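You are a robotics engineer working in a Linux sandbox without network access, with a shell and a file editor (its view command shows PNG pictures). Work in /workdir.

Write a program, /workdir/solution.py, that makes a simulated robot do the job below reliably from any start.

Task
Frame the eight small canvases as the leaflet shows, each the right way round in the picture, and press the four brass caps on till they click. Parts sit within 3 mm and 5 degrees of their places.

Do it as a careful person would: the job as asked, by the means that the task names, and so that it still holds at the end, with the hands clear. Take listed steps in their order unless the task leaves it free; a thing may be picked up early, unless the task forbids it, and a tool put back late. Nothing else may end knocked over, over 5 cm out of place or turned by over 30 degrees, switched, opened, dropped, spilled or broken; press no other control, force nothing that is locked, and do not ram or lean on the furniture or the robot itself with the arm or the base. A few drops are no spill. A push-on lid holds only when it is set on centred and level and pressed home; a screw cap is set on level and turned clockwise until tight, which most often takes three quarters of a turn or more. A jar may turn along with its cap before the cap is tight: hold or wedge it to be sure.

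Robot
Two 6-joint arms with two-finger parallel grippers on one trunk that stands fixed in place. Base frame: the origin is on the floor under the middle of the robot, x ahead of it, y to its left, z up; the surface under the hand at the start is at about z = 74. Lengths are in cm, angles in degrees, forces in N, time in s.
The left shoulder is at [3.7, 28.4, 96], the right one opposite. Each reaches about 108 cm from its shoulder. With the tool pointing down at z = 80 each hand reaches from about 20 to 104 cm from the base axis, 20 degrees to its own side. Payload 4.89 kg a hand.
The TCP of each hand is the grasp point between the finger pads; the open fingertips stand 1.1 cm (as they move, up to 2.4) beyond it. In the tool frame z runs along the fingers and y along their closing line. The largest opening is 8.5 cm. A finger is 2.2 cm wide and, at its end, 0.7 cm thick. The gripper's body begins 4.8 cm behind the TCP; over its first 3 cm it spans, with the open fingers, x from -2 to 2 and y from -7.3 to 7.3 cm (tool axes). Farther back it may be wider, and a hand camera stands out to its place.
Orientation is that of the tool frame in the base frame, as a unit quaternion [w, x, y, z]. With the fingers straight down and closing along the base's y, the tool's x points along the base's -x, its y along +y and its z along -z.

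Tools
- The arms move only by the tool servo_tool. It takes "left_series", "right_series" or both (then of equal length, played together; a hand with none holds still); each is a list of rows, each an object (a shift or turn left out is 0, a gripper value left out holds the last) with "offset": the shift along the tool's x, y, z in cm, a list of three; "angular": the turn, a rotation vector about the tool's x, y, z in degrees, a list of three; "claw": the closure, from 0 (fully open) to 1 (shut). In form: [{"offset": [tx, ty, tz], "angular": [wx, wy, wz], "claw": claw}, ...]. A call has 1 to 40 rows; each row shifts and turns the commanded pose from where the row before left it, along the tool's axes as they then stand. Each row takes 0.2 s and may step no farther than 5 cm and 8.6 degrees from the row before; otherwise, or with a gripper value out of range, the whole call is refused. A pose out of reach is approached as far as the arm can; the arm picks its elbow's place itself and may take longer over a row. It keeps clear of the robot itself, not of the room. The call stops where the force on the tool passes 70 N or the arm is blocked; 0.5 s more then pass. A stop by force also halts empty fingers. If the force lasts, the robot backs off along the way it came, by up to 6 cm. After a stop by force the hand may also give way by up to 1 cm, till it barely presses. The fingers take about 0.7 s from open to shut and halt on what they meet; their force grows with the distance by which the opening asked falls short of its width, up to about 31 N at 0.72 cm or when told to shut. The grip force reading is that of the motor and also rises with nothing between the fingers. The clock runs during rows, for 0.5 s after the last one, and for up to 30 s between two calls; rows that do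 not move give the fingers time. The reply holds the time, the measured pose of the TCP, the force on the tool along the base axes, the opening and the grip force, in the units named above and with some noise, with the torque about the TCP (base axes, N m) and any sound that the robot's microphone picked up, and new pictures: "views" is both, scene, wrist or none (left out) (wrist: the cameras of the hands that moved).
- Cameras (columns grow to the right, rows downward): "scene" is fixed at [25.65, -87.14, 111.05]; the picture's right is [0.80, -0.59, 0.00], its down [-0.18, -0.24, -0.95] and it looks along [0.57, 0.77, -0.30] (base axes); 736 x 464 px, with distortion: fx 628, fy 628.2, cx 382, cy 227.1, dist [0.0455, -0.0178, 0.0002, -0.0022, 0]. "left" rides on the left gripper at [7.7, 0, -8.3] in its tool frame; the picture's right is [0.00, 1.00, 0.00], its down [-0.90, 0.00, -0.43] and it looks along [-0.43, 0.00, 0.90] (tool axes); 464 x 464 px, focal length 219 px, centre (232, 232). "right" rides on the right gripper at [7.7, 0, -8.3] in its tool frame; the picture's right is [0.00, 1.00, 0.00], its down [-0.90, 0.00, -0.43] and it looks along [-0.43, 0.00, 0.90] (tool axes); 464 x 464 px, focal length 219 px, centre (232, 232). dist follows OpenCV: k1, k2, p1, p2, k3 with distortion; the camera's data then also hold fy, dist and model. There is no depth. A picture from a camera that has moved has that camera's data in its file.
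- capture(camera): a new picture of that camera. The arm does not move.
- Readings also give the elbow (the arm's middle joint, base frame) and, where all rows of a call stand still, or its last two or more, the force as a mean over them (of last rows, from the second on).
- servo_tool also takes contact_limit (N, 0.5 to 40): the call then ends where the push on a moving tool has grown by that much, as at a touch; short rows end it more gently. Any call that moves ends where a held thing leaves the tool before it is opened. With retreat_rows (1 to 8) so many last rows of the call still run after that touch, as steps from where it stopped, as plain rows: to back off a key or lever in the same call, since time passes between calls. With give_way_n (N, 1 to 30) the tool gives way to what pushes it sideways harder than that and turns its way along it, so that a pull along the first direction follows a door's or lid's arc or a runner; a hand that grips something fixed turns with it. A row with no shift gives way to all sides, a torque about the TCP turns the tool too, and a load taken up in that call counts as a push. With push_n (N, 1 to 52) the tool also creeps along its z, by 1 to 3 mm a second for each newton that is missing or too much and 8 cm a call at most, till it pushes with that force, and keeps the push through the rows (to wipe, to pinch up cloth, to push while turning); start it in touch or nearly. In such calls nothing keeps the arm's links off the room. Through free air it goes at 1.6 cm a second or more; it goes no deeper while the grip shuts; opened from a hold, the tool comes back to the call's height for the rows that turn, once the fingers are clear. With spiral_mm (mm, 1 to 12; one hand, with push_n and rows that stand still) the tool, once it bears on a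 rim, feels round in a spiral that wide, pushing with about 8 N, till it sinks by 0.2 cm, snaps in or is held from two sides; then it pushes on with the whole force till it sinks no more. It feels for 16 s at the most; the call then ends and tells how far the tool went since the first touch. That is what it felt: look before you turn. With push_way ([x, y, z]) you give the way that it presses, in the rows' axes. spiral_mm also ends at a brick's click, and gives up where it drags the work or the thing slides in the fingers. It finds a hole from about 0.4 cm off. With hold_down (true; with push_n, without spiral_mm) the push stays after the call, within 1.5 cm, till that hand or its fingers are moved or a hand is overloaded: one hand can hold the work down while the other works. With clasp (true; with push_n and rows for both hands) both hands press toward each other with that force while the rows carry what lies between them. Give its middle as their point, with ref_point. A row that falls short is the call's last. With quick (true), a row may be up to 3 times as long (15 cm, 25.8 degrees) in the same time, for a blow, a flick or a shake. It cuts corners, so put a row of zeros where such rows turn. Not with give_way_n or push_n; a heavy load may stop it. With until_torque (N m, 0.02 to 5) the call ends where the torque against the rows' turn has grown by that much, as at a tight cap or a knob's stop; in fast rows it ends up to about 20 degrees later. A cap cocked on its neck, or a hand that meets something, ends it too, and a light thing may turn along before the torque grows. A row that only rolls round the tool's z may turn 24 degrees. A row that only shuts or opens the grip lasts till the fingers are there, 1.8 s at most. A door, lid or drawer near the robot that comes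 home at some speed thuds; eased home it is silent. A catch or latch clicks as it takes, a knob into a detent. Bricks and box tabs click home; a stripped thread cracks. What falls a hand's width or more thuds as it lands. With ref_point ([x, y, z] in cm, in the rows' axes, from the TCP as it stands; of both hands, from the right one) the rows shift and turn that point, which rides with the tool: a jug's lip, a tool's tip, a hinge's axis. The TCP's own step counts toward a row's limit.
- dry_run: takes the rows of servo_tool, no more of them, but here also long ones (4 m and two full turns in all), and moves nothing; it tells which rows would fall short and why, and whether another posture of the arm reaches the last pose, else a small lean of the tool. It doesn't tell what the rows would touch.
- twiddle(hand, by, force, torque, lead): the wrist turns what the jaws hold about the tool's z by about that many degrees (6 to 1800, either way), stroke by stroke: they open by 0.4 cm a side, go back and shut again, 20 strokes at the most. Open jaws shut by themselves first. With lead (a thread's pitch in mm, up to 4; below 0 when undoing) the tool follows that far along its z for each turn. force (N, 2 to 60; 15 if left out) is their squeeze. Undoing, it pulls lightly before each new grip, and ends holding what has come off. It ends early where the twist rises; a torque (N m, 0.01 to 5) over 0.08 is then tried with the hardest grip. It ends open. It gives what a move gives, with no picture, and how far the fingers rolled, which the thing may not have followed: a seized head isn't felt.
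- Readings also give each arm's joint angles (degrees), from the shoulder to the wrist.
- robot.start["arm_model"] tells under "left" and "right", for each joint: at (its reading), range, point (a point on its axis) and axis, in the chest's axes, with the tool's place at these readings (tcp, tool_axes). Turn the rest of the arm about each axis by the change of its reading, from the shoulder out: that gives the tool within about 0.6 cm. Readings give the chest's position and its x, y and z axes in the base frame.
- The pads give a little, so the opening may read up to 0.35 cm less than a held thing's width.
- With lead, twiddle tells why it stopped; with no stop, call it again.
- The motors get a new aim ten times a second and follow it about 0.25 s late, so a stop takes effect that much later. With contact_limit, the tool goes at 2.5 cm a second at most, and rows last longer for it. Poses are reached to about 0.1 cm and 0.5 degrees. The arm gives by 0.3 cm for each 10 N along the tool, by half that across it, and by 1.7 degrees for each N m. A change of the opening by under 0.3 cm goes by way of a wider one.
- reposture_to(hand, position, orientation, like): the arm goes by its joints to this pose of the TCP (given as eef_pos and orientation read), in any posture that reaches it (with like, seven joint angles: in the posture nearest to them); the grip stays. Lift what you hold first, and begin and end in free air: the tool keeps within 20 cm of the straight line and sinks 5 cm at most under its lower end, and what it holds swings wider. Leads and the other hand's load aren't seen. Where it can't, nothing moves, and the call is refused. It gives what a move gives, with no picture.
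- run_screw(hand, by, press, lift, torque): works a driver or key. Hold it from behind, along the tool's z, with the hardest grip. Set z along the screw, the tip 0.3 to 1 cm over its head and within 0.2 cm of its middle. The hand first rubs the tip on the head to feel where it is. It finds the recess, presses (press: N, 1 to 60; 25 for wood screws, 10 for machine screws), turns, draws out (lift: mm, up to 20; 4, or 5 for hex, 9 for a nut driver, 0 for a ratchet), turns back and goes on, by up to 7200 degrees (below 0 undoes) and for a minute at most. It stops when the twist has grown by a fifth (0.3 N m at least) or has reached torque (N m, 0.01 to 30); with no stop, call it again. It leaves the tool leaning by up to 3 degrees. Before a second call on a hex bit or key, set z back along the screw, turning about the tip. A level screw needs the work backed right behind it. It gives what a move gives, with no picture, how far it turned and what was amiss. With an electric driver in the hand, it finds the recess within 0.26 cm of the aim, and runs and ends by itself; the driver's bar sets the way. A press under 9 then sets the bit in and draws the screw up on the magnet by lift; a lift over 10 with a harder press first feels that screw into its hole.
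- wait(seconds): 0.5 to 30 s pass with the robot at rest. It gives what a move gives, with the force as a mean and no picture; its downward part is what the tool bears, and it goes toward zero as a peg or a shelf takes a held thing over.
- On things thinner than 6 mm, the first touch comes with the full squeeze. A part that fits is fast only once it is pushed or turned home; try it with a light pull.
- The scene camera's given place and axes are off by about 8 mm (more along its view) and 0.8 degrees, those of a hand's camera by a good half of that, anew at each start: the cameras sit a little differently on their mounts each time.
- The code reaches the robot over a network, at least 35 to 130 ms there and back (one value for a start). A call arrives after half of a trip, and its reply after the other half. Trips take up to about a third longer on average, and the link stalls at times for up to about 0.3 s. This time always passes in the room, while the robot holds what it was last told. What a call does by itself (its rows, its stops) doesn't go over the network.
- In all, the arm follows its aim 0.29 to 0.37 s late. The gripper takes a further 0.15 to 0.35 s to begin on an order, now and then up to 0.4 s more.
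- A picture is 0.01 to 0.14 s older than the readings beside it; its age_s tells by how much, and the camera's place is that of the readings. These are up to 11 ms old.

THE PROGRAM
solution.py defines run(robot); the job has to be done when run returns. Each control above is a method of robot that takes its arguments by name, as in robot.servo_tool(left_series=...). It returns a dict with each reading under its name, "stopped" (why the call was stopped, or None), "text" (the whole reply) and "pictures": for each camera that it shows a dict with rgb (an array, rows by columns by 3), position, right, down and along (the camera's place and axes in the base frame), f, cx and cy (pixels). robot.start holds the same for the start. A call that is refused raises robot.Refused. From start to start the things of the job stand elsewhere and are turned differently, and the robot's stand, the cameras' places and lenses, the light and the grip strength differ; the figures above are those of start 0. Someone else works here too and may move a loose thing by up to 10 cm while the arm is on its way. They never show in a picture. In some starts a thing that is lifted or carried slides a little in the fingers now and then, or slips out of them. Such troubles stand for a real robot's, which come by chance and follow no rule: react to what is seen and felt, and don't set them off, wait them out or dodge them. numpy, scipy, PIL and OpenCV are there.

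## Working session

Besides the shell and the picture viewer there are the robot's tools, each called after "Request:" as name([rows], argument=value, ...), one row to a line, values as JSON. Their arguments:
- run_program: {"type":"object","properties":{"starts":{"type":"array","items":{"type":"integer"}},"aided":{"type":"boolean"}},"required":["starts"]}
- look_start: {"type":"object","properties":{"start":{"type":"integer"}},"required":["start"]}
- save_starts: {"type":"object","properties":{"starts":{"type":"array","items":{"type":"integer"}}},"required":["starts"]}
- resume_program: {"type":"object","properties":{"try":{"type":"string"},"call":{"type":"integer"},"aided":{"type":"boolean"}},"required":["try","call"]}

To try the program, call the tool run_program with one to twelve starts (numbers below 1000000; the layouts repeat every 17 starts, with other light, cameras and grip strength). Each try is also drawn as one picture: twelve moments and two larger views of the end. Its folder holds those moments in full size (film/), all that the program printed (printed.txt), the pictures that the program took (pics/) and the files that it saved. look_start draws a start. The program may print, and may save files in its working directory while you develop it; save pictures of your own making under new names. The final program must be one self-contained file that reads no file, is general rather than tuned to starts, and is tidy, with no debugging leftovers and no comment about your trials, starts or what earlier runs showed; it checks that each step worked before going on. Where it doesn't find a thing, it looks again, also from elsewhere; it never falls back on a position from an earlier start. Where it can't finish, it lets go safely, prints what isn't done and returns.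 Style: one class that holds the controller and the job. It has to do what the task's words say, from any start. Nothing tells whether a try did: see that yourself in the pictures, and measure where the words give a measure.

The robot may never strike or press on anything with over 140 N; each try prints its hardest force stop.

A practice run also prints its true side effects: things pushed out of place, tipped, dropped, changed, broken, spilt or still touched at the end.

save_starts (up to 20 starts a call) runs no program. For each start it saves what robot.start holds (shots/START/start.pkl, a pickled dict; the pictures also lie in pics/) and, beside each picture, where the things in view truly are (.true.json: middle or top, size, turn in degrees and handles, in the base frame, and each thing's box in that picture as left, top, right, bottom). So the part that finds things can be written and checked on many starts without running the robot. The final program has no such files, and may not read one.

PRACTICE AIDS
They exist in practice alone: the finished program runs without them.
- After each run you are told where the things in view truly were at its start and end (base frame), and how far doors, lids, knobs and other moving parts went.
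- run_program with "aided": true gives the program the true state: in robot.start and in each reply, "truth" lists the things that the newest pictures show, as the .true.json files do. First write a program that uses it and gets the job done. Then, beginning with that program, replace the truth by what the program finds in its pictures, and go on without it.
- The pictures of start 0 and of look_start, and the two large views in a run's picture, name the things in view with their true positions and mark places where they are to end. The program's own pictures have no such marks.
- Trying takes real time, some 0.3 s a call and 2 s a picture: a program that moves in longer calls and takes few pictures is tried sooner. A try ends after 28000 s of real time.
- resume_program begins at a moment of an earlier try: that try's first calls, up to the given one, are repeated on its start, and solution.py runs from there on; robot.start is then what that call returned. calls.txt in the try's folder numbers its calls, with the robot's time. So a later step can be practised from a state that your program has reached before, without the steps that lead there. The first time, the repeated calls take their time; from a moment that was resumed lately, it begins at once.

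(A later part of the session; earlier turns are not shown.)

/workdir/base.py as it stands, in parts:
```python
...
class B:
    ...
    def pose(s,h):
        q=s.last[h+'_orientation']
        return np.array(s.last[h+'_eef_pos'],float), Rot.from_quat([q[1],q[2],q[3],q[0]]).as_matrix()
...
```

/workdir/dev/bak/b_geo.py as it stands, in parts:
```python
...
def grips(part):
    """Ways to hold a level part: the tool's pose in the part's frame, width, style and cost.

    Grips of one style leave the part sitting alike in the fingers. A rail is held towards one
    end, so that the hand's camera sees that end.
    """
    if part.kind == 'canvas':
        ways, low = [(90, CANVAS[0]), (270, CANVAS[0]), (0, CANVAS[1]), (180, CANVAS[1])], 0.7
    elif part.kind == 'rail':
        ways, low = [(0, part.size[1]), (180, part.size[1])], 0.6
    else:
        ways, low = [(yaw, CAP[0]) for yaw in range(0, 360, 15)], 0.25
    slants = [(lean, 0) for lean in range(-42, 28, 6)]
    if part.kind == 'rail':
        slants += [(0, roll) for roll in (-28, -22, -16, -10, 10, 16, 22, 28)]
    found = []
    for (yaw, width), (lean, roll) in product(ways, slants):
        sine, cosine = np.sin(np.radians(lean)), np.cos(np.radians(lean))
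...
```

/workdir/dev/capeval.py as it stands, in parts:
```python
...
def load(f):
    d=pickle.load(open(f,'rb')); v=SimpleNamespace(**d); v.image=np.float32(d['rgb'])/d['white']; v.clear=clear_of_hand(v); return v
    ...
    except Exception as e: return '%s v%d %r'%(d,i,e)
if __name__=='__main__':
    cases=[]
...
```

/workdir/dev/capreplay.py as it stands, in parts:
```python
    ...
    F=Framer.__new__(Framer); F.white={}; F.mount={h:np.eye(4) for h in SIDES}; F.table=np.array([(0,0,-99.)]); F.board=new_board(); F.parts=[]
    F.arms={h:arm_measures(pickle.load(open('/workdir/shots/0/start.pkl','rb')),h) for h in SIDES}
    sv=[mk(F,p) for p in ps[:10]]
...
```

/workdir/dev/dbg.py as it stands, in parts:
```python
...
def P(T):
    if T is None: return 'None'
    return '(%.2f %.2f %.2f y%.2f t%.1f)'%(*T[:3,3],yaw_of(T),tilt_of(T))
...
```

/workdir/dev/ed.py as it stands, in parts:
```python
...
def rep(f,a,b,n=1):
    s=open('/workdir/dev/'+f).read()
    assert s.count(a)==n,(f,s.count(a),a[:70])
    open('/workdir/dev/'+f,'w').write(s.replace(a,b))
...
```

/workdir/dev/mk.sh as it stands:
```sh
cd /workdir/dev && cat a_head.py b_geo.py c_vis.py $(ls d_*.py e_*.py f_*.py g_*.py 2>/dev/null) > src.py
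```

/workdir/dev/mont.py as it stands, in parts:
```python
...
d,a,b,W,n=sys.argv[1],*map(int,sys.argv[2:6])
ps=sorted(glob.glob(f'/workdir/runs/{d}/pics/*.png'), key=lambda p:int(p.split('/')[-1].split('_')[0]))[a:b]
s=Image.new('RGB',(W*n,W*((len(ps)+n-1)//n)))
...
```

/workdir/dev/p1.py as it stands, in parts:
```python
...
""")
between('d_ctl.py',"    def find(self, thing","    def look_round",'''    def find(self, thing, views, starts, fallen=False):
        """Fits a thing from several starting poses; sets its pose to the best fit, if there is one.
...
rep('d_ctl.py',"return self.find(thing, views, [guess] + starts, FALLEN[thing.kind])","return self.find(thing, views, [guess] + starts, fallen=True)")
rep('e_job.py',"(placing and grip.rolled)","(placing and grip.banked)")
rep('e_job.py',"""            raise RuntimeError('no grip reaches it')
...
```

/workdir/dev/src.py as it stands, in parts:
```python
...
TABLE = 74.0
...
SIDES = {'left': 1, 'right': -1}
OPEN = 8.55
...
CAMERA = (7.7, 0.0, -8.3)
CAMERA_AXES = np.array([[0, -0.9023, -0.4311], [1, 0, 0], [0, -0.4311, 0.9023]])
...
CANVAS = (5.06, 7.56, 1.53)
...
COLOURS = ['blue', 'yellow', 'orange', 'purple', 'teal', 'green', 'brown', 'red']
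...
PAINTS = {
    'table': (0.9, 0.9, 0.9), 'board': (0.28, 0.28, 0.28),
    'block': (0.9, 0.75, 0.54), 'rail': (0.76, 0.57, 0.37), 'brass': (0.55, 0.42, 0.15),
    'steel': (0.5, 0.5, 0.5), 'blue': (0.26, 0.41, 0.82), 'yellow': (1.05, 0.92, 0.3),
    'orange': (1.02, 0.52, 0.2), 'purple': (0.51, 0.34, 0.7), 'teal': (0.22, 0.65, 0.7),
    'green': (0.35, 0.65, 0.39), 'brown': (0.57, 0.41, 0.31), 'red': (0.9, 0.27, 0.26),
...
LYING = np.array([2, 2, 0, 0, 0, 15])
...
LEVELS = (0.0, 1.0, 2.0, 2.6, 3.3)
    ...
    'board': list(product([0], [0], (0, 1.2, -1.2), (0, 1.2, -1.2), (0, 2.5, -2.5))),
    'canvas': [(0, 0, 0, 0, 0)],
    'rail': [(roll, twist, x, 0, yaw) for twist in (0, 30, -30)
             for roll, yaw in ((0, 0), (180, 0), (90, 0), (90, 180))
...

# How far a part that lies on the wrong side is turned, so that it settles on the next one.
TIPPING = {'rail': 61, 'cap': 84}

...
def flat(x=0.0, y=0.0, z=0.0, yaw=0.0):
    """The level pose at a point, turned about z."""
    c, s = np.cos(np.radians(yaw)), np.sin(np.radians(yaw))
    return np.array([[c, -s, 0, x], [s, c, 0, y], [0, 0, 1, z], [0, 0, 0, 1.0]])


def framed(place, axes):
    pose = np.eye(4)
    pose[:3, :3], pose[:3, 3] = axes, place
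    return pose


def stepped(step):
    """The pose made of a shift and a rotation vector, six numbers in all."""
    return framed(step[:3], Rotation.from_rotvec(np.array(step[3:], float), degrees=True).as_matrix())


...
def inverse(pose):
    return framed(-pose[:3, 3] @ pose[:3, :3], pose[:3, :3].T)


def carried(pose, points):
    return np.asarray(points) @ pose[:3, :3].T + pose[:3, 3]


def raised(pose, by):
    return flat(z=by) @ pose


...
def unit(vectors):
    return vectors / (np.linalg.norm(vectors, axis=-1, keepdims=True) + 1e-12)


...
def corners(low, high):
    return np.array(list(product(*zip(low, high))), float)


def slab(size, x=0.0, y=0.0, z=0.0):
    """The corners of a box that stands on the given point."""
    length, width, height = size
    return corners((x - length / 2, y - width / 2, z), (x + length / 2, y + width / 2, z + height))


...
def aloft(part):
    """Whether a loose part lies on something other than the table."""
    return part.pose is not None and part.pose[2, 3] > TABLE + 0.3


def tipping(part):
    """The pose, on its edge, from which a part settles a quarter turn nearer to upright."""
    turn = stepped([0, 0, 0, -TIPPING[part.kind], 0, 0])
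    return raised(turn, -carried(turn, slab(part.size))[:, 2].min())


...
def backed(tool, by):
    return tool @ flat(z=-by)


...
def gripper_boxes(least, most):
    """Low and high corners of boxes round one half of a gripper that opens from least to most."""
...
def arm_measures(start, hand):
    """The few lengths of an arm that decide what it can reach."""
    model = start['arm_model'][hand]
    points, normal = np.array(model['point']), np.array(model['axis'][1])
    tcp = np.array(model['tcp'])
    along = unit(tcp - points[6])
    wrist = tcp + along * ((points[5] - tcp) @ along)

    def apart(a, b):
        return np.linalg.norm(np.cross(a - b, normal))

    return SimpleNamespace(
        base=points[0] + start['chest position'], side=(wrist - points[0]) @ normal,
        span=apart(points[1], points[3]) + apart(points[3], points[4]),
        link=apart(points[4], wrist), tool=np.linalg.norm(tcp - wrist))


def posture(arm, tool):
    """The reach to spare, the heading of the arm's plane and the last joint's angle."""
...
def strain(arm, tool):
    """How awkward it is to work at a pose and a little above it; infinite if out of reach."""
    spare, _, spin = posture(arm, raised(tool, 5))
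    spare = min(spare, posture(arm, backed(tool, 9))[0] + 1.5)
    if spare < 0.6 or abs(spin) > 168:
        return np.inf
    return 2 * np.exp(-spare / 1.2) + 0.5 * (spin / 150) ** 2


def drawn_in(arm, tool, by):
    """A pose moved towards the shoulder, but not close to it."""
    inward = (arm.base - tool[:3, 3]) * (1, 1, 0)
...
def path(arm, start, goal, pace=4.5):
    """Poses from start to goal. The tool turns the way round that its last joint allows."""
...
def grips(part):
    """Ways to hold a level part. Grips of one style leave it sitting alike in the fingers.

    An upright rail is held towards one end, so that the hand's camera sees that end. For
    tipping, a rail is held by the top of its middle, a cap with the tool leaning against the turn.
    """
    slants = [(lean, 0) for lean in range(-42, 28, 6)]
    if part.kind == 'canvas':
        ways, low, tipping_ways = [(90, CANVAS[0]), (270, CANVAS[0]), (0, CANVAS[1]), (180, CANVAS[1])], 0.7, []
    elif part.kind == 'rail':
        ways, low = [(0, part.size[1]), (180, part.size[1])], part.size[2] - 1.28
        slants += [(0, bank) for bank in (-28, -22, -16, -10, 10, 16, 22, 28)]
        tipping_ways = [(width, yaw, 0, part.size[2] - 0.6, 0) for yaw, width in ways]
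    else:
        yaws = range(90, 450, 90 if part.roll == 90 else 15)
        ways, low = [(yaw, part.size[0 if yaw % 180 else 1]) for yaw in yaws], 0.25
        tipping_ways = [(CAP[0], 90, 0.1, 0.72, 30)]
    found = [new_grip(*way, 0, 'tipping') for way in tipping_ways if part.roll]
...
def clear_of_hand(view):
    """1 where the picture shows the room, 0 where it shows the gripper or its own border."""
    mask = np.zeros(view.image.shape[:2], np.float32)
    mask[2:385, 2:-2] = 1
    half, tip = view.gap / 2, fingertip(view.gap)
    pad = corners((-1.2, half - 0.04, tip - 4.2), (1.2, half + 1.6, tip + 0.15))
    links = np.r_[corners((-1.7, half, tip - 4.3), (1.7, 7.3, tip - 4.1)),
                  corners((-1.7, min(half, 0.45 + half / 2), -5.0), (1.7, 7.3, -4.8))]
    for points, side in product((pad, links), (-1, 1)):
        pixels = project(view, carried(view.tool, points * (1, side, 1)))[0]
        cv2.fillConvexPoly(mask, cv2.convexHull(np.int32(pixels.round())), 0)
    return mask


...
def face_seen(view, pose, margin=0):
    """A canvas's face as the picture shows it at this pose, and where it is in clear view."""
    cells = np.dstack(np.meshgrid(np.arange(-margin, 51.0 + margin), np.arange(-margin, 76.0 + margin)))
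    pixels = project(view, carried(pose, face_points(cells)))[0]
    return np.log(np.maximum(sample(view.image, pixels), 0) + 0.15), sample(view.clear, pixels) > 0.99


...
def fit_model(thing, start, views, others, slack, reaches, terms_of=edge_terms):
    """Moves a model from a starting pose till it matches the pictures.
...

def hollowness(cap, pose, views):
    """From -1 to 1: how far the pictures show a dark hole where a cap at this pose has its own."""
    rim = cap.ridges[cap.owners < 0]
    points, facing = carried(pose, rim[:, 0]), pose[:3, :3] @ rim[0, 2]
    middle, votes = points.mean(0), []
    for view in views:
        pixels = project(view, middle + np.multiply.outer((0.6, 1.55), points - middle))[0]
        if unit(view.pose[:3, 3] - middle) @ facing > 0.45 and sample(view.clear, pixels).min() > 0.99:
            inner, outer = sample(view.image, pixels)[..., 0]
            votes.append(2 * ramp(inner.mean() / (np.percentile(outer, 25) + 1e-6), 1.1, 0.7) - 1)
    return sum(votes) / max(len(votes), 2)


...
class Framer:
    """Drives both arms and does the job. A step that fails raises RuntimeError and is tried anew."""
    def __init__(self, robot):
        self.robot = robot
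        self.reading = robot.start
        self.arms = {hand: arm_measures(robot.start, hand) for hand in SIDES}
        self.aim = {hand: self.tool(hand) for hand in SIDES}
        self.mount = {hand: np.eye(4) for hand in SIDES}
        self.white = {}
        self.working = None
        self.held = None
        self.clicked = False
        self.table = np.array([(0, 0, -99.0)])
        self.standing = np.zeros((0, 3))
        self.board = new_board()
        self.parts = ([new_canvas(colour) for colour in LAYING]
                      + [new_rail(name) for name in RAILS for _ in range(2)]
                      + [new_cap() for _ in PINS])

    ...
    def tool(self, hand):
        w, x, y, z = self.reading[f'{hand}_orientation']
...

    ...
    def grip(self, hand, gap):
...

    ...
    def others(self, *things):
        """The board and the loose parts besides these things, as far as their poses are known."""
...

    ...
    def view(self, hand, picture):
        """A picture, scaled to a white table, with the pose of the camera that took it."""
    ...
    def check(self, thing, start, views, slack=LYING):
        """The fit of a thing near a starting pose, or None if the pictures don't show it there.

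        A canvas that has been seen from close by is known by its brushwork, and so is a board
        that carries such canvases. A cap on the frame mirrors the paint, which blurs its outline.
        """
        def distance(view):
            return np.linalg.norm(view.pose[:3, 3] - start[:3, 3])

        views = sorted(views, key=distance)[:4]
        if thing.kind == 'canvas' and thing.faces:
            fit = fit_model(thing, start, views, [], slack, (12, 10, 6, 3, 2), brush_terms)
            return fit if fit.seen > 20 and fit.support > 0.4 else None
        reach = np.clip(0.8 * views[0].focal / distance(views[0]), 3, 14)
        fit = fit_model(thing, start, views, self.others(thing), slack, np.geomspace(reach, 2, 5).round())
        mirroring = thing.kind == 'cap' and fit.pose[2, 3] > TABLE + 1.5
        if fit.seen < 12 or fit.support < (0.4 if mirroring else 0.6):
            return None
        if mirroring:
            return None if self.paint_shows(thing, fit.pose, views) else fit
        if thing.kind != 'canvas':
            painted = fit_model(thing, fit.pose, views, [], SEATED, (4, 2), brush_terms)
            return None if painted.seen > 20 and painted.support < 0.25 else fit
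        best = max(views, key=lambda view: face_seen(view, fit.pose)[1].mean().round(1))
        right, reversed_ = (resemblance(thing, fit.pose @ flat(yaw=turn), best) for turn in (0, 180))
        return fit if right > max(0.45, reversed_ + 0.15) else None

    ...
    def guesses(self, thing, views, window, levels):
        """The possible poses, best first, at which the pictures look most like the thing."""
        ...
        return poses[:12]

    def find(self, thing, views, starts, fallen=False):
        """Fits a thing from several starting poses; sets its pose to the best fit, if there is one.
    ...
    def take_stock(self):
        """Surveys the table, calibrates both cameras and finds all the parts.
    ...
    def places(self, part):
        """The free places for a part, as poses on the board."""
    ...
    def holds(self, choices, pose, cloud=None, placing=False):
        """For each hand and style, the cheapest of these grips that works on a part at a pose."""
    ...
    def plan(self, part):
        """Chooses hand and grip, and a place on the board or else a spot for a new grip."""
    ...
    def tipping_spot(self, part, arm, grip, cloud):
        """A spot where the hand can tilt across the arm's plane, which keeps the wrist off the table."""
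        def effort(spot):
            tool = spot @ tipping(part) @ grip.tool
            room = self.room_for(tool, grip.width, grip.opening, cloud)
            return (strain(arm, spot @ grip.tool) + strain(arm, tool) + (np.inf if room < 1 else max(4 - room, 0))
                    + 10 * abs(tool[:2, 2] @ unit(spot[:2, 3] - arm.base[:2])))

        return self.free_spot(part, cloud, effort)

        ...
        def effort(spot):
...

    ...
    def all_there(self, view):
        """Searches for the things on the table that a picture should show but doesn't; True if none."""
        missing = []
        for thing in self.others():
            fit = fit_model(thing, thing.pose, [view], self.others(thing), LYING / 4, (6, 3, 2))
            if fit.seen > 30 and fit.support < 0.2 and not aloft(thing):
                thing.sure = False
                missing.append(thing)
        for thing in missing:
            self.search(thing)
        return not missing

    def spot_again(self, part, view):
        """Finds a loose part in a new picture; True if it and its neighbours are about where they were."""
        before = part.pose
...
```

```bash
cd /workdir/dev && python - <<'EOF'
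from ed import *
rep('a_head.py',"""    'canvas': [(0, 0, 0, 0, 0)],
""","""    'canvas': [(0, 0, 0, 0, 0)] + list(product([180], [0], [0], (0, 1, -1), (0, 20, -20))),
""")
rep('a_head.py',"""# How far a part that lies on the wrong side is turned, so that it settles on the next one.
TIPPING = {'rail': 61, 'cap': 84}""","""# How far a part that lies on the wrong side is turned and set back, so that it settles on the next one.
TIPPING = {'canvas': (112, 3.8), 'rail': (61, 0), 'cap': (84, 0)}""")
rep('b_geo.py','''    """The pose, on its edge, from which a part settles a quarter turn nearer to upright."""
    turn = stepped([0, 0, 0, -TIPPING[part.kind], 0, 0])''','''    """The pose, on its edge, from which a part settles one side nearer to upright."""
    angle, setback = TIPPING[part.kind]
    turn = stepped([0, -setback, 0, -angle, 0, 0])''')
rep('b_geo.py','''    """How awkward it is to work at a pose and a little above it; infinite if out of reach."""
    spare, _, spin = posture(arm, raised(tool, 5))
    spare = min(spare, posture(arm, backed(tool, 9))[0] + 1.5)
    if spare < 0.6 or abs(spin) > 168:
        return np.inf
    return 2 * np.exp(-spare / 1.2) + 0.5 * (spin / 150) ** 2''','''    """How awkward it is to work at a pose and a little above it; infinite if out of reach.

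    A tool that tilts far has to do so across the arm's plane, which keeps the wrist off the table.
    """
    spare, _, spin = posture(arm, raised(tool, 5))
    spare = min(spare, posture(arm, backed(tool, 9))[0] + 1.5)
    dip = abs(tool[:2, 2] @ unit(tool[:2, 3] - arm.base[:2])) * (tool[2, 2] > -0.6)
    if spare < 0.6 or abs(spin) > 168 or dip > 0.3:
        return np.inf
    return 2 * np.exp(-spare / 1.2) + 0.5 * (spin / 150) ** 2 + 10 * dip''')
rep('b_geo.py','''    tipping, a rail is held by the top of its middle, a cap with the tool leaning against the turn.''','''    tipping, a rail is held by the top of its middle, other parts with the tool leaning against the turn.''')
rep('b_geo.py','''        ways, low, tipping_ways = [(90, CANVAS[0]), (270, CANVAS[0]), (0, CANVAS[1]), (180, CANVAS[1])], 0.7, []
''','''        ways, low = [(90, CANVAS[0]), (270, CANVAS[0]), (0, CANVAS[1]), (180, CANVAS[1])], 0.7
        tipping_ways = [] if aloft(part) else [(CANVAS[0], 270, 1.4, 1.2, -58)]
''')
rep('e_job.py','''        """A spot where the hand can tilt across the arm's plane, which keeps the wrist off the table."""''','''        """A spot where the hand has the room and the reach to tip a part."""''')
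rep('e_job.py','''            return (strain(arm, spot @ grip.tool) + strain(arm, tool) + (np.inf if room < 1 else max(4 - room, 0))
                    + 10 * abs(tool[:2, 2] @ unit(spot[:2, 3] - arm.base[:2])))''','''            return strain(arm, spot @ grip.tool) + strain(arm, tool) + (np.inf if room < 1 else max(4 - room, 0))''')
rep('e_job.py','''        def effort(spot):
            return (min(strain''','''        def effort(spot):
            if part.roll and not self.holds([grip for _, _, grip in leaving], spot, cloud):
                return np.inf
            return (min(strain''')
rep('e_job.py','''        if part.kind == 'canvas':
            part.faces =''','''        if part.kind == 'canvas' and not part.roll:
            part.faces =''')
rep('c_vis.py','''def hollowness(''','''def plain_paint(pose, view):
    """The paint of a canvas's back, if the picture shows one even hue at this pose."""
    face, clear = (values[4:-4, 4:-4] for values in face_seen(view, pose))
    if clear.mean() < 0.7:
        return None
    hues = unit(cv2.blur(np.exp(face) - 0.13, (5, 5))[clear])
    hue = np.median(hues, 0)
    if np.percentile(np.linalg.norm(hues - hue, axis=1), 98) > 0.1:
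        return None
    return max([*COLOURS, 'board'], key=lambda paint: unit(np.array(PAINTS[paint])) @ hue)


def hollowness(''')
rep('d_ctl.py','''        if thing.kind == 'canvas' and thing.faces:
''','''        if thing.kind == 'canvas' and thing.faces and not thing.roll:
''')
rep('d_ctl.py','''        right, reversed_ = (''','''        if thing.roll:
            return fit if plain_paint(fit.pose, best) == thing.name else None
        right, reversed_ = (''')
rep('c_vis.py','''    for points, side in product((pad, links), (-1, 1)):''','''    body = corners((-2, 0, -6), (2.1, 2.5, -4.8))
    for points, side in product((pad, links, body), (-1, 1)):''')
rep('e_job.py','''        """Searches for the things on the table that a picture should show but doesn't; True if none."""
        missing = []
        for thing in self.others():
            fit = fit_model(thing, thing.pose, [view], self.others(thing), LYING / 4, (6, 3, 2))
            if fit.seen > 30 and fit.support < 0.2 and not aloft(thing):
                thing.sure = False
''','''        """Searches for the things on the table that a picture should show but doesn't; True if none.

        A thing that was then found unmoved is merely hidden from there.
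        """
        missing = []
        for thing in self.others():
            fit = fit_model(thing, thing.pose, [view], self.others(thing), LYING / 4, (6, 3, 2))
            sight = np.r_[view.pose[:3, 3], thing.pose[:3, 3]]
            hidden = thing.sure and any(abs(sight - other).max() < 1 for other in self.missed)
            if fit.seen > 30 and fit.support < 0.2 and not aloft(thing) and not hidden:
                self.missed.append(sight)
                thing.sure = False
''')
rep('d_ctl.py','''        self.clicked = False
        self.table =''','''        self.clicked = False
        self.missed = []
        self.table =''')
EOF
sh mk.sh; awk 'length>120' src.py; sed -n '/^def unit/,/^def /p' b_geo.py; cat > flipoff.py <<'EOF'
from capeval import *
import json,time
from dbg import P
from PIL import Image
def mk(F,p,gap=OPEN):
    j=json.load(open(p[:-4]+'.json')); hand=p.split('_')[-1][:-4]; j['rgb']=np.array(Image.open(p).convert('RGB'))
    axes=Rotation.from_matrix(np.array([j['right'],j['down'],j['along']]).T).as_matrix()@np.linalg.inv(CAMERA_AXES)
    F.tool=lambda h:framed(np.array(j['position'])-axes@CAMERA,axes); F.gap=lambda h:gap
    return F.view(hand,j)
def stock(d):
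    ps=sorted(glob.glob(f'/workdir/runs/{d}/pics/*.png'),key=lambda p:int(p.split('/')[-1].split('_')[0]))
    ps=[p for p in ps if int(p.split('/')[-1].split('_')[0])>0]
    F=Framer(SimpleNamespace(start=pickle.load(open('/workdir/shots/0/start.pkl','rb')),Refused=KeyError))
    it=iter(ps); F.park=lambda h:None; F.survey=lambda *a:[mk(F,next(it)) for _ in range(5)]
    q={h:iter([p for p in ps[10:] if h in p.split('/')[-1]]) for h in SIDES}; F.look_from=lambda h,t:mk(F,next(q[h])); F.search=lambda t:None
    F.take_stock(); return F
if __name__=='__main__':
    d='041_start105'; F=stock(d)
    F.board.pose=flat(76.2,12.4,TABLE,-88)
    for p in F.parts[:3]: p.place=F.places(p)[0]
    blue=F.parts[3]; blue.pose=flat(80,22,TABLE,-88)
    for ids in ((113,114,116),(131,132,133)):
        views=[mk(F,f'/workdir/runs/{d}/pics/{i}_left.png') for i in ids]
        g=F.guesses(blue,views,((64,96),(6,50)),LEVELS); print([P(x) for x in g][:4]); t=time.time()
        print(F.find(blue,views,g,True),blue.roll,P(blue.pose),time.time()-t)
    for _ in range(2):
        t=time.time(); pl=F.plan(blue); print(pl.hand,pl.grip.style,P(pl.spot),time.time()-t); blue.pose=pl.spot
        if pl.grip.style=='tipping': break
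    arm=F.arms[pl.hand]; print(arm)
    def w1(arm,tool):
        along=tool[:3,2]; wrist=tool[:3,3]-arm.tool*along; h=np.radians(posture(arm,tool)[1]); a=np.array([np.cos(h),np.sin(h),0]); return wrist-arm.link*unit(-along[2]*a+(0,0,along@a))-(0,0,TABLE),wrist
    lo,hi=gripper_boxes(5,5); pts=np.concatenate([corners(a*(1,0,1)-b*(0,1,0),b) for a,b in zip(lo,hi)])
    end=pl.spot@tipping(blue)@pl.grip.tool
    for T in [pl.spot@pl.grip.tool]+path(arm,raised(pl.spot,5.2)@pl.grip.tool,raised(end,3),3)[::2]+[end]:
        print(P(T),'canvas %.1f hand %.1f w1 %.1f'%(carried(T@inverse(pl.grip.tool),slab(CANVAS))[:,2].min()-TABLE,carried(T,pts)[:,2].min()-TABLE,w1(arm,T)[0][2]),np.round(posture(arm,T)))
    for name,T0 in (('pick',pl.grip.tool),('end',tipping(blue)@pl.grip.tool)):
        r=[(w1(a,T)[0][2],w1(a,T)[1][0]) for a in F.arms.values() for x in range(64,100,4) for y in range(-50,70,8) for yaw in range(0,360,5) for T in [flat(x,y,TABLE,yaw)@T0] if strain(a,T)<np.inf]
        print(name,np.percentile(r,[0,5,50,100],axis=0).round(1).T)
EOF
python flipoff.py
```

```text
def unit(vectors):
    return vectors / (np.linalg.norm(vectors, axis=-1, keepdims=True) + 1e-12)


def ramp(values, zero, one):
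['(81.50 34.50 75.00 y100.00 t0.0)', '(81.50 34.00 76.00 y90.00 t0.0)', '(82.00 34.50 74.00 y100.00 t0.0)', '(81.50 34.00 76.60 y90.00 t0.0)']
True 180 (81.88 34.46 74.00 y91.58 t0.0) 0.5135409832000732
['(82.00 34.00 74.00 y-80.00 t0.0)', '(82.00 34.50 75.00 y90.00 t0.0)', '(81.50 34.50 76.60 y-90.00 t0.0)', '(82.50 34.50 76.00 y90.00 t0.0)']
True 180 (81.88 34.48 74.00 y-88.34 t0.0) 0.8523194789886475
left (90, 0, 0) (69.00 39.00 74.00 y180.00 t0.0) 0.8378350734710693
left tipping (90.00 48.00 74.00 y0.00 t0.0) 1.0193703174591064
namespace(base=array([ 6.01, 42.  , 96.  ]), side=np.float64(-13.406843999999998), span=np.float64(81.70315738509794), link=np.float64(10.007514000000004), tool=np.float64(24.199999999996596))
(90.00 44.82 76.31 y-90.00 t122.0) canvas 0.0 hand 0.3 w1 15.9 [  7.  -3. -85.]
(90.00 45.01 81.63 y-90.00 t130.0) canvas 4.4 hand 5.4 w1 23.5 [  7.  -1. -88.]
(90.00 45.40 81.87 y-90.00 t146.0) canvas 2.9 hand 5.5 w1 27.7 [  8.   2. -93.]
(90.00 45.79 82.10 y-90.00 t162.0) canvas 1.9 hand 5.8 w1 30.7 [  8.   7. -97.]
(90.00 46.18 82.34 y-90.00 t178.0) canvas 1.3 hand 6.2 w1 32.5 [   8.   11. -101.]
(90.00 46.57 82.57 y-90.00 t166.0) canvas 1.2 hand 6.3 w1 32.7 [   7.   16. -107.]
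(90.00 46.95 82.81 y-90.00 t150.0) canvas 1.8 hand 6.4 w1 31.7 [   6.   20. -113.]
(90.00 47.34 83.04 y-90.00 t134.0) canvas 2.5 hand 6.3 w1 29.7 [   5.   24. -123.]
(90.00 47.53 80.16 y-90.00 t126.0) canvas -0.0 hand 1.7 w1 25.5 [   4.   25. -129.]
pick [[10.9 11.8 18.3 22.8]
 [41.1 51.2 75.9 96.1]]
end [[16.4 17.2 22.9 27.6]
 [46.  54.5 76.1 97.7]]
```

```bash
cd /workdir; ls; ls dev; diff <(cat solution.py) dev/bak/v041/solution.py && echo same; wc -l dev/src.py solution.py; cat dev/stub.py; cat dev/exp.py; cat dev/exp_full.py; cat dev/dbg.py
```

```text
__pycache__
base.py
dev
lay.py
m1.py
m2.py
meas.py
pics
runs
sheet.py
shots
solution.py
start0
t1.py
t2.py
t3.py
v
x.pkl
__pycache__
a_head.py
b_geo.py
bak
c_vis.py
cal.pkl
capeval.py
capratio.py
capreplay.py
capset.py
capshow.py
chk.py
d_ctl.py
dbg.py
e_job.py
ed.py
ends.py
ends2.py
exp.py
exp_adj.py
exp_cap.py
exp_drop.py
exp_far.py
exp_full.py
exp_hook.py
exp_rail.py
exp_raildrop.py
exp_tip.py
flipoff.py
g_out.pkl
g_rows.pkl
mk.sh
mont.py
off.py
p1.py
p2.py
p3.py
p4.py
resume.txt
show.py
src.py
src_old.py
stub.py
sum.sh
t_bev.py
t_bev2.py
t_br.py
t_cal.py
t_cal2.py
t_cap.py
t_cap2.py
t_cap3.py
t_cap4.py
t_col.py
t_dim.py
t_e.py
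t_ed.py
t_edge.py
t_face.py
t_find.py
t_g.py
t_g2.py
t_held.py
t_hole.py
t_joint.py
t_mv.py
t_nb.py
t_pin.py
t_pin2.py
t_rail.py
t_res.py
t_st.py
t_stock.py
t_tb.py
t_tilt.py
t_tilt2.py
t_tip.py
t_tr.py
t_x.py
t_y.py
tex.pkl
tilt_rows.pkl
tl.sh
same
  1885 dev/src.py
  1856 solution.py
  3741 total
import sys; sys.path.insert(0,'/workdir/dev')
from dbg import run
from src import *
import time
def go(d):
    nxt=d.next_part
    def np_():
        p=nxt()
        return None if p is None or p.troubles>6 else p
    d.next_part=np_
    d.work()
from src import *
import time
def go(d):
    nxt=d.next_part
    def np_():
        p=nxt()
        return None if p is None or p.troubles>6 else p
    d.next_part=np_
    d.work()
"""dev wrapper: logs what the Framer does"""
import os; os.environ['OMP_NUM_THREADS']='1'; os.environ['OPENBLAS_NUM_THREADS']='1'
import sys,pickle,time,traceback,copy
import src
from src import *
def tilt_of(pose): return np.degrees(np.arccos(np.clip(pose[2, 2], -1, 1)))
def P(T):
    if T is None: return 'None'
    return '(%.2f %.2f %.2f y%.2f t%.1f)'%(*T[:3,3],yaw_of(T),tilt_of(T))
def V(v): return '['+' '.join(('%.2f'%x).replace('-0.00','0').replace('0.00','0').replace('0.','.') if abs(x)<10 else '%.1f'%x for x in v)+']'
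class Dbg(Framer):
    def __init__(s,robot):
        s.f=open('log.txt','w',buffering=1); s.n=0; s.nv=0; s.views=[]; s.depth=0; s.t0=time.time()
        super().__init__(robot)
        me=s
        def w(thing,start,*a,**k):
            r=fit_model(thing,start,*a,**k)
            if me.loud and r.seen and not(r.support>.85 and abs(step_between(start,r.pose)[:3]).max()<.08 and abs(step_between(start,r.pose)[3:]).max()<.3): me.log('    fit','brush' if len(a)>4 and a[4] is brush_terms else '',thing.name,'v%d'%a[0][0].id,'r%d'%thing.roll,'sup %.2f'%r.support,'n',r.seen,'d',V(step_between(start,r.pose)))
            return r
        src.fit_model=w
        s.loud=False
    def log(s,*a): print('%4.0f #%d'%(s.reading['t'],s.n),*a,file=s.f)
    def truth(s,part):
        T=[t for t in s.reading.get('truth') or [] if t['name'].split()[0]==part.name.split()[0] or (part.name=='cap' and 'cap' in t['name']) or (part.name=='board' and 'board' in t['name'])]
        if not T or part.pose is None: return ''
        t=min(T,key=lambda t:np.hypot(*(np.array(t['centre'][:2])-part.pose[:2,3]))); return 'TRUE %s z%.1f y%s t%s'%(t['centre'][:2],t['foot_top_z'][0],t['yaw'],t['tilt'])
    def servo(s,hand,poses,gap=None,still=0,**k):
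        s.n+=(len(poses)+still+39)//40
        try: return super().servo(hand,poses,gap,still,**k)
        except RuntimeError as e:
            s.log('  servo raised',e,s.reading['stopped'],'gap',s.gap(hand)); raise
        finally:
            L=s.reading
            extra=[l[:330] for l in L['text'].split('\n') if l and not l.startswith(('t:','left_','right_','chest','left joints','right joints','truth'))]
            err=step_between(poses[-1],s.tool(hand)) if poses else np.zeros(6)
            if ('contact_limit' in k and s.held) or 'push_n' in k or extra or abs(err[:3]).max()>.5 or gap==0 or abs(err[3:]).max()>1:
                s.log('  servo',*['%s%s'%(a[0],b) for a,b in k.items() if a not in('views','push_way')],'left %.2f'%(s.tool(hand)[2,3]-poses[-1][2,3]) if poses else '','err',V(err),'F',V(L.get(hand+'_mean force',L[hand+'_wrist_force'])),'T',V(L[hand+'_torque']),'gap',s.gap(hand),*['TOUCH' if 'as much as' in e else e.replace('the commanded pose is now the measured one','').replace('tool went since the first touch','went').replace('it sank and bears again, or is held from two sides','sank') for e in extra])
    def view(s,hand,pic):
        v=super().view(hand,pic); v.id=s.nv; s.nv+=1
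        d={k:x for k,x in vars(v).items() if k not in('image','clear')}; d.update(rgb=np.array(pic['rgb']),white=s.white[hand],call=s.n,truth=s.reading.get('truth'),things=[(t.name,t.pose,t.place) for t in [s.board]+s.parts],rolls=[t.roll for t in [s.board]+s.parts],held=s.held and (s.parts.index(s.held.part) if False else [i for i,p in enumerate(s.parts) if p is s.held.part][0],s.held.seat,s.held.part.faces))
        os.makedirs('views',exist_ok=True); pickle.dump(d,open('views/%03d.pkl'%v.id,'wb'))
        return v
    def state(s): return {k:v for k,v in vars(s).items() if k in('mount','white','working','held','table','standing','board','parts','aim','arms')}
    def calibrate(s,h):
        r=super().calibrate(h); s.log('calib',h,r,V(step_between(np.eye(4),s.mount[h])),P(s.board.pose),s.truth(s.board)); return r
    def take_stock(s):
        super().take_stock(); s.log('stock; standing',len(s.standing),'missing',[p.name for p in s.parts if p.pose is None]); s.loud=True
        pickle.dump(s.state(),open('stock.pkl','wb'))
    def board_station(s):
        r=super().board_station(); s.log('station',P(s.board.pose),'->',P(r)); return r
    def plan(s,part):
        t=time.time(); r=super().plan(part); s.log('plan',part.name,P(part.pose),r.hand,r.grip.style,'place',P(r.place),'spot',P(r.spot),'%.1fs'%(time.time()-t)); return r
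    def search(s,t,*a):
        s.log('SEARCH',t.name,P(t.pose),s.truth(t)); r=super().search(t,*a); s.log('found',t.name,'roll',t.roll,P(t.pose),s.truth(t)); return r
    def find(s,thing,views,starts,fallen=False):
        s.rank={}; loud,s.loud=s.loud,False
        r=super().find(thing,views,starts,fallen); s.loud=loud
        if fallen: s.log('  rank',thing.name,'v%d'%views[0].id,r,*['%s:%.2f'%kv for kv in sorted(s.rank.items(),key=lambda kv:-kv[1])[:4]])
        return r
    def check(s,thing,start,views,slack=LYING):
        r=super().check(thing,start,views,slack)
        if r and hasattr(s,'rank') and (slack is LYING or r.pose[2,3]>TABLE+.6):
            k='r%d%s%s'%(thing.roll,'/%d'%(round(yaw_of(r.pose)/45)*45%360) if thing.roll==90 else '','^' if r.pose[2,3]>TABLE+.3 else ''); s.rank[k]=max(s.rank.get(k,0),r.support)
        return r
    def grasp(s,part,hand,grip):
        if grip.style=='deep': s.log('RESCUE',part.name,hand,'cost %.1f'%grip.cost,P(part.pose),s.truth(part))
        return super().grasp(part,hand,grip)
    def drag_clear(s,rail):
        t=time.time(); b=rail.pose; r0=s.footing(rail,b,s.cloud(rail))[0]; r=super().drag_clear(rail); s.log('DRAG',rail.name,r,'room %.1f -> %.1f'%(r0,s.footing(rail,rail.pose,s.cloud(rail))[0]),'roll',rail.roll,V(step_between(b,rail.pose)[:2])); return r
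    def let_go(s,*a,**k):
        p=s.held.part; s.log('let go',P(inverse(s.board.pose)@p.pose)); r=super().let_go(*a,**k); s.log('released',p.name,P(p.pose),s.truth(p),'board',P(s.board.pose)); return r
    def attempt(s,name,step,*a):
        s.log('=====',name); pickle.dump(s.state(),open('state_%d.pkl'%s.n,'wb'))
        def st(*a):
            try: step(*a)
            except Exception as e: s.log('TROUBLE',repr(e)); raise
        return super().attempt(name,st,*a)
    def seat_rail(s,tool,entry):
        s.steps=[]; r=super().seat_rail(tool,entry); s.log('  rail',r,' '.join(s.steps)); s.steps=None; return r
    def move(s,hand,goal,*a,**k):
        r=super().move(hand,goal,*a,**k)
        if getattr(s,'steps',None) is not None: s.steps.append('%.2f:%.2f/%.1f'%(s.held.part.pose[2,3]-TABLE-BOARD[2],s.reading[hand+'_torque']@goal[:3,1],s.reading[hand+'_wrist_force'][2]))
        return r
    def gauge(s,v):
        b=s.held.seat; super().gauge(v); d=step_between(b,s.held.seat)
        if abs(d[:3]).max()>.1 or abs(d[3:]).max()>.7: s.log('  GAUGE',V(d),P(s.held.part.pose),s.truth(s.held.part))
def run(robot):
    d=Dbg(robot)
    try:
        import exp; getattr(exp,'go',lambda d:d.work())(d)
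    except Exception: d.log(traceback.format_exc()); print(traceback.format_exc()[-200:])
    d.log('END real %.0fs cpu %.0fs'%(time.time()-d.t0,time.process_time()))
```

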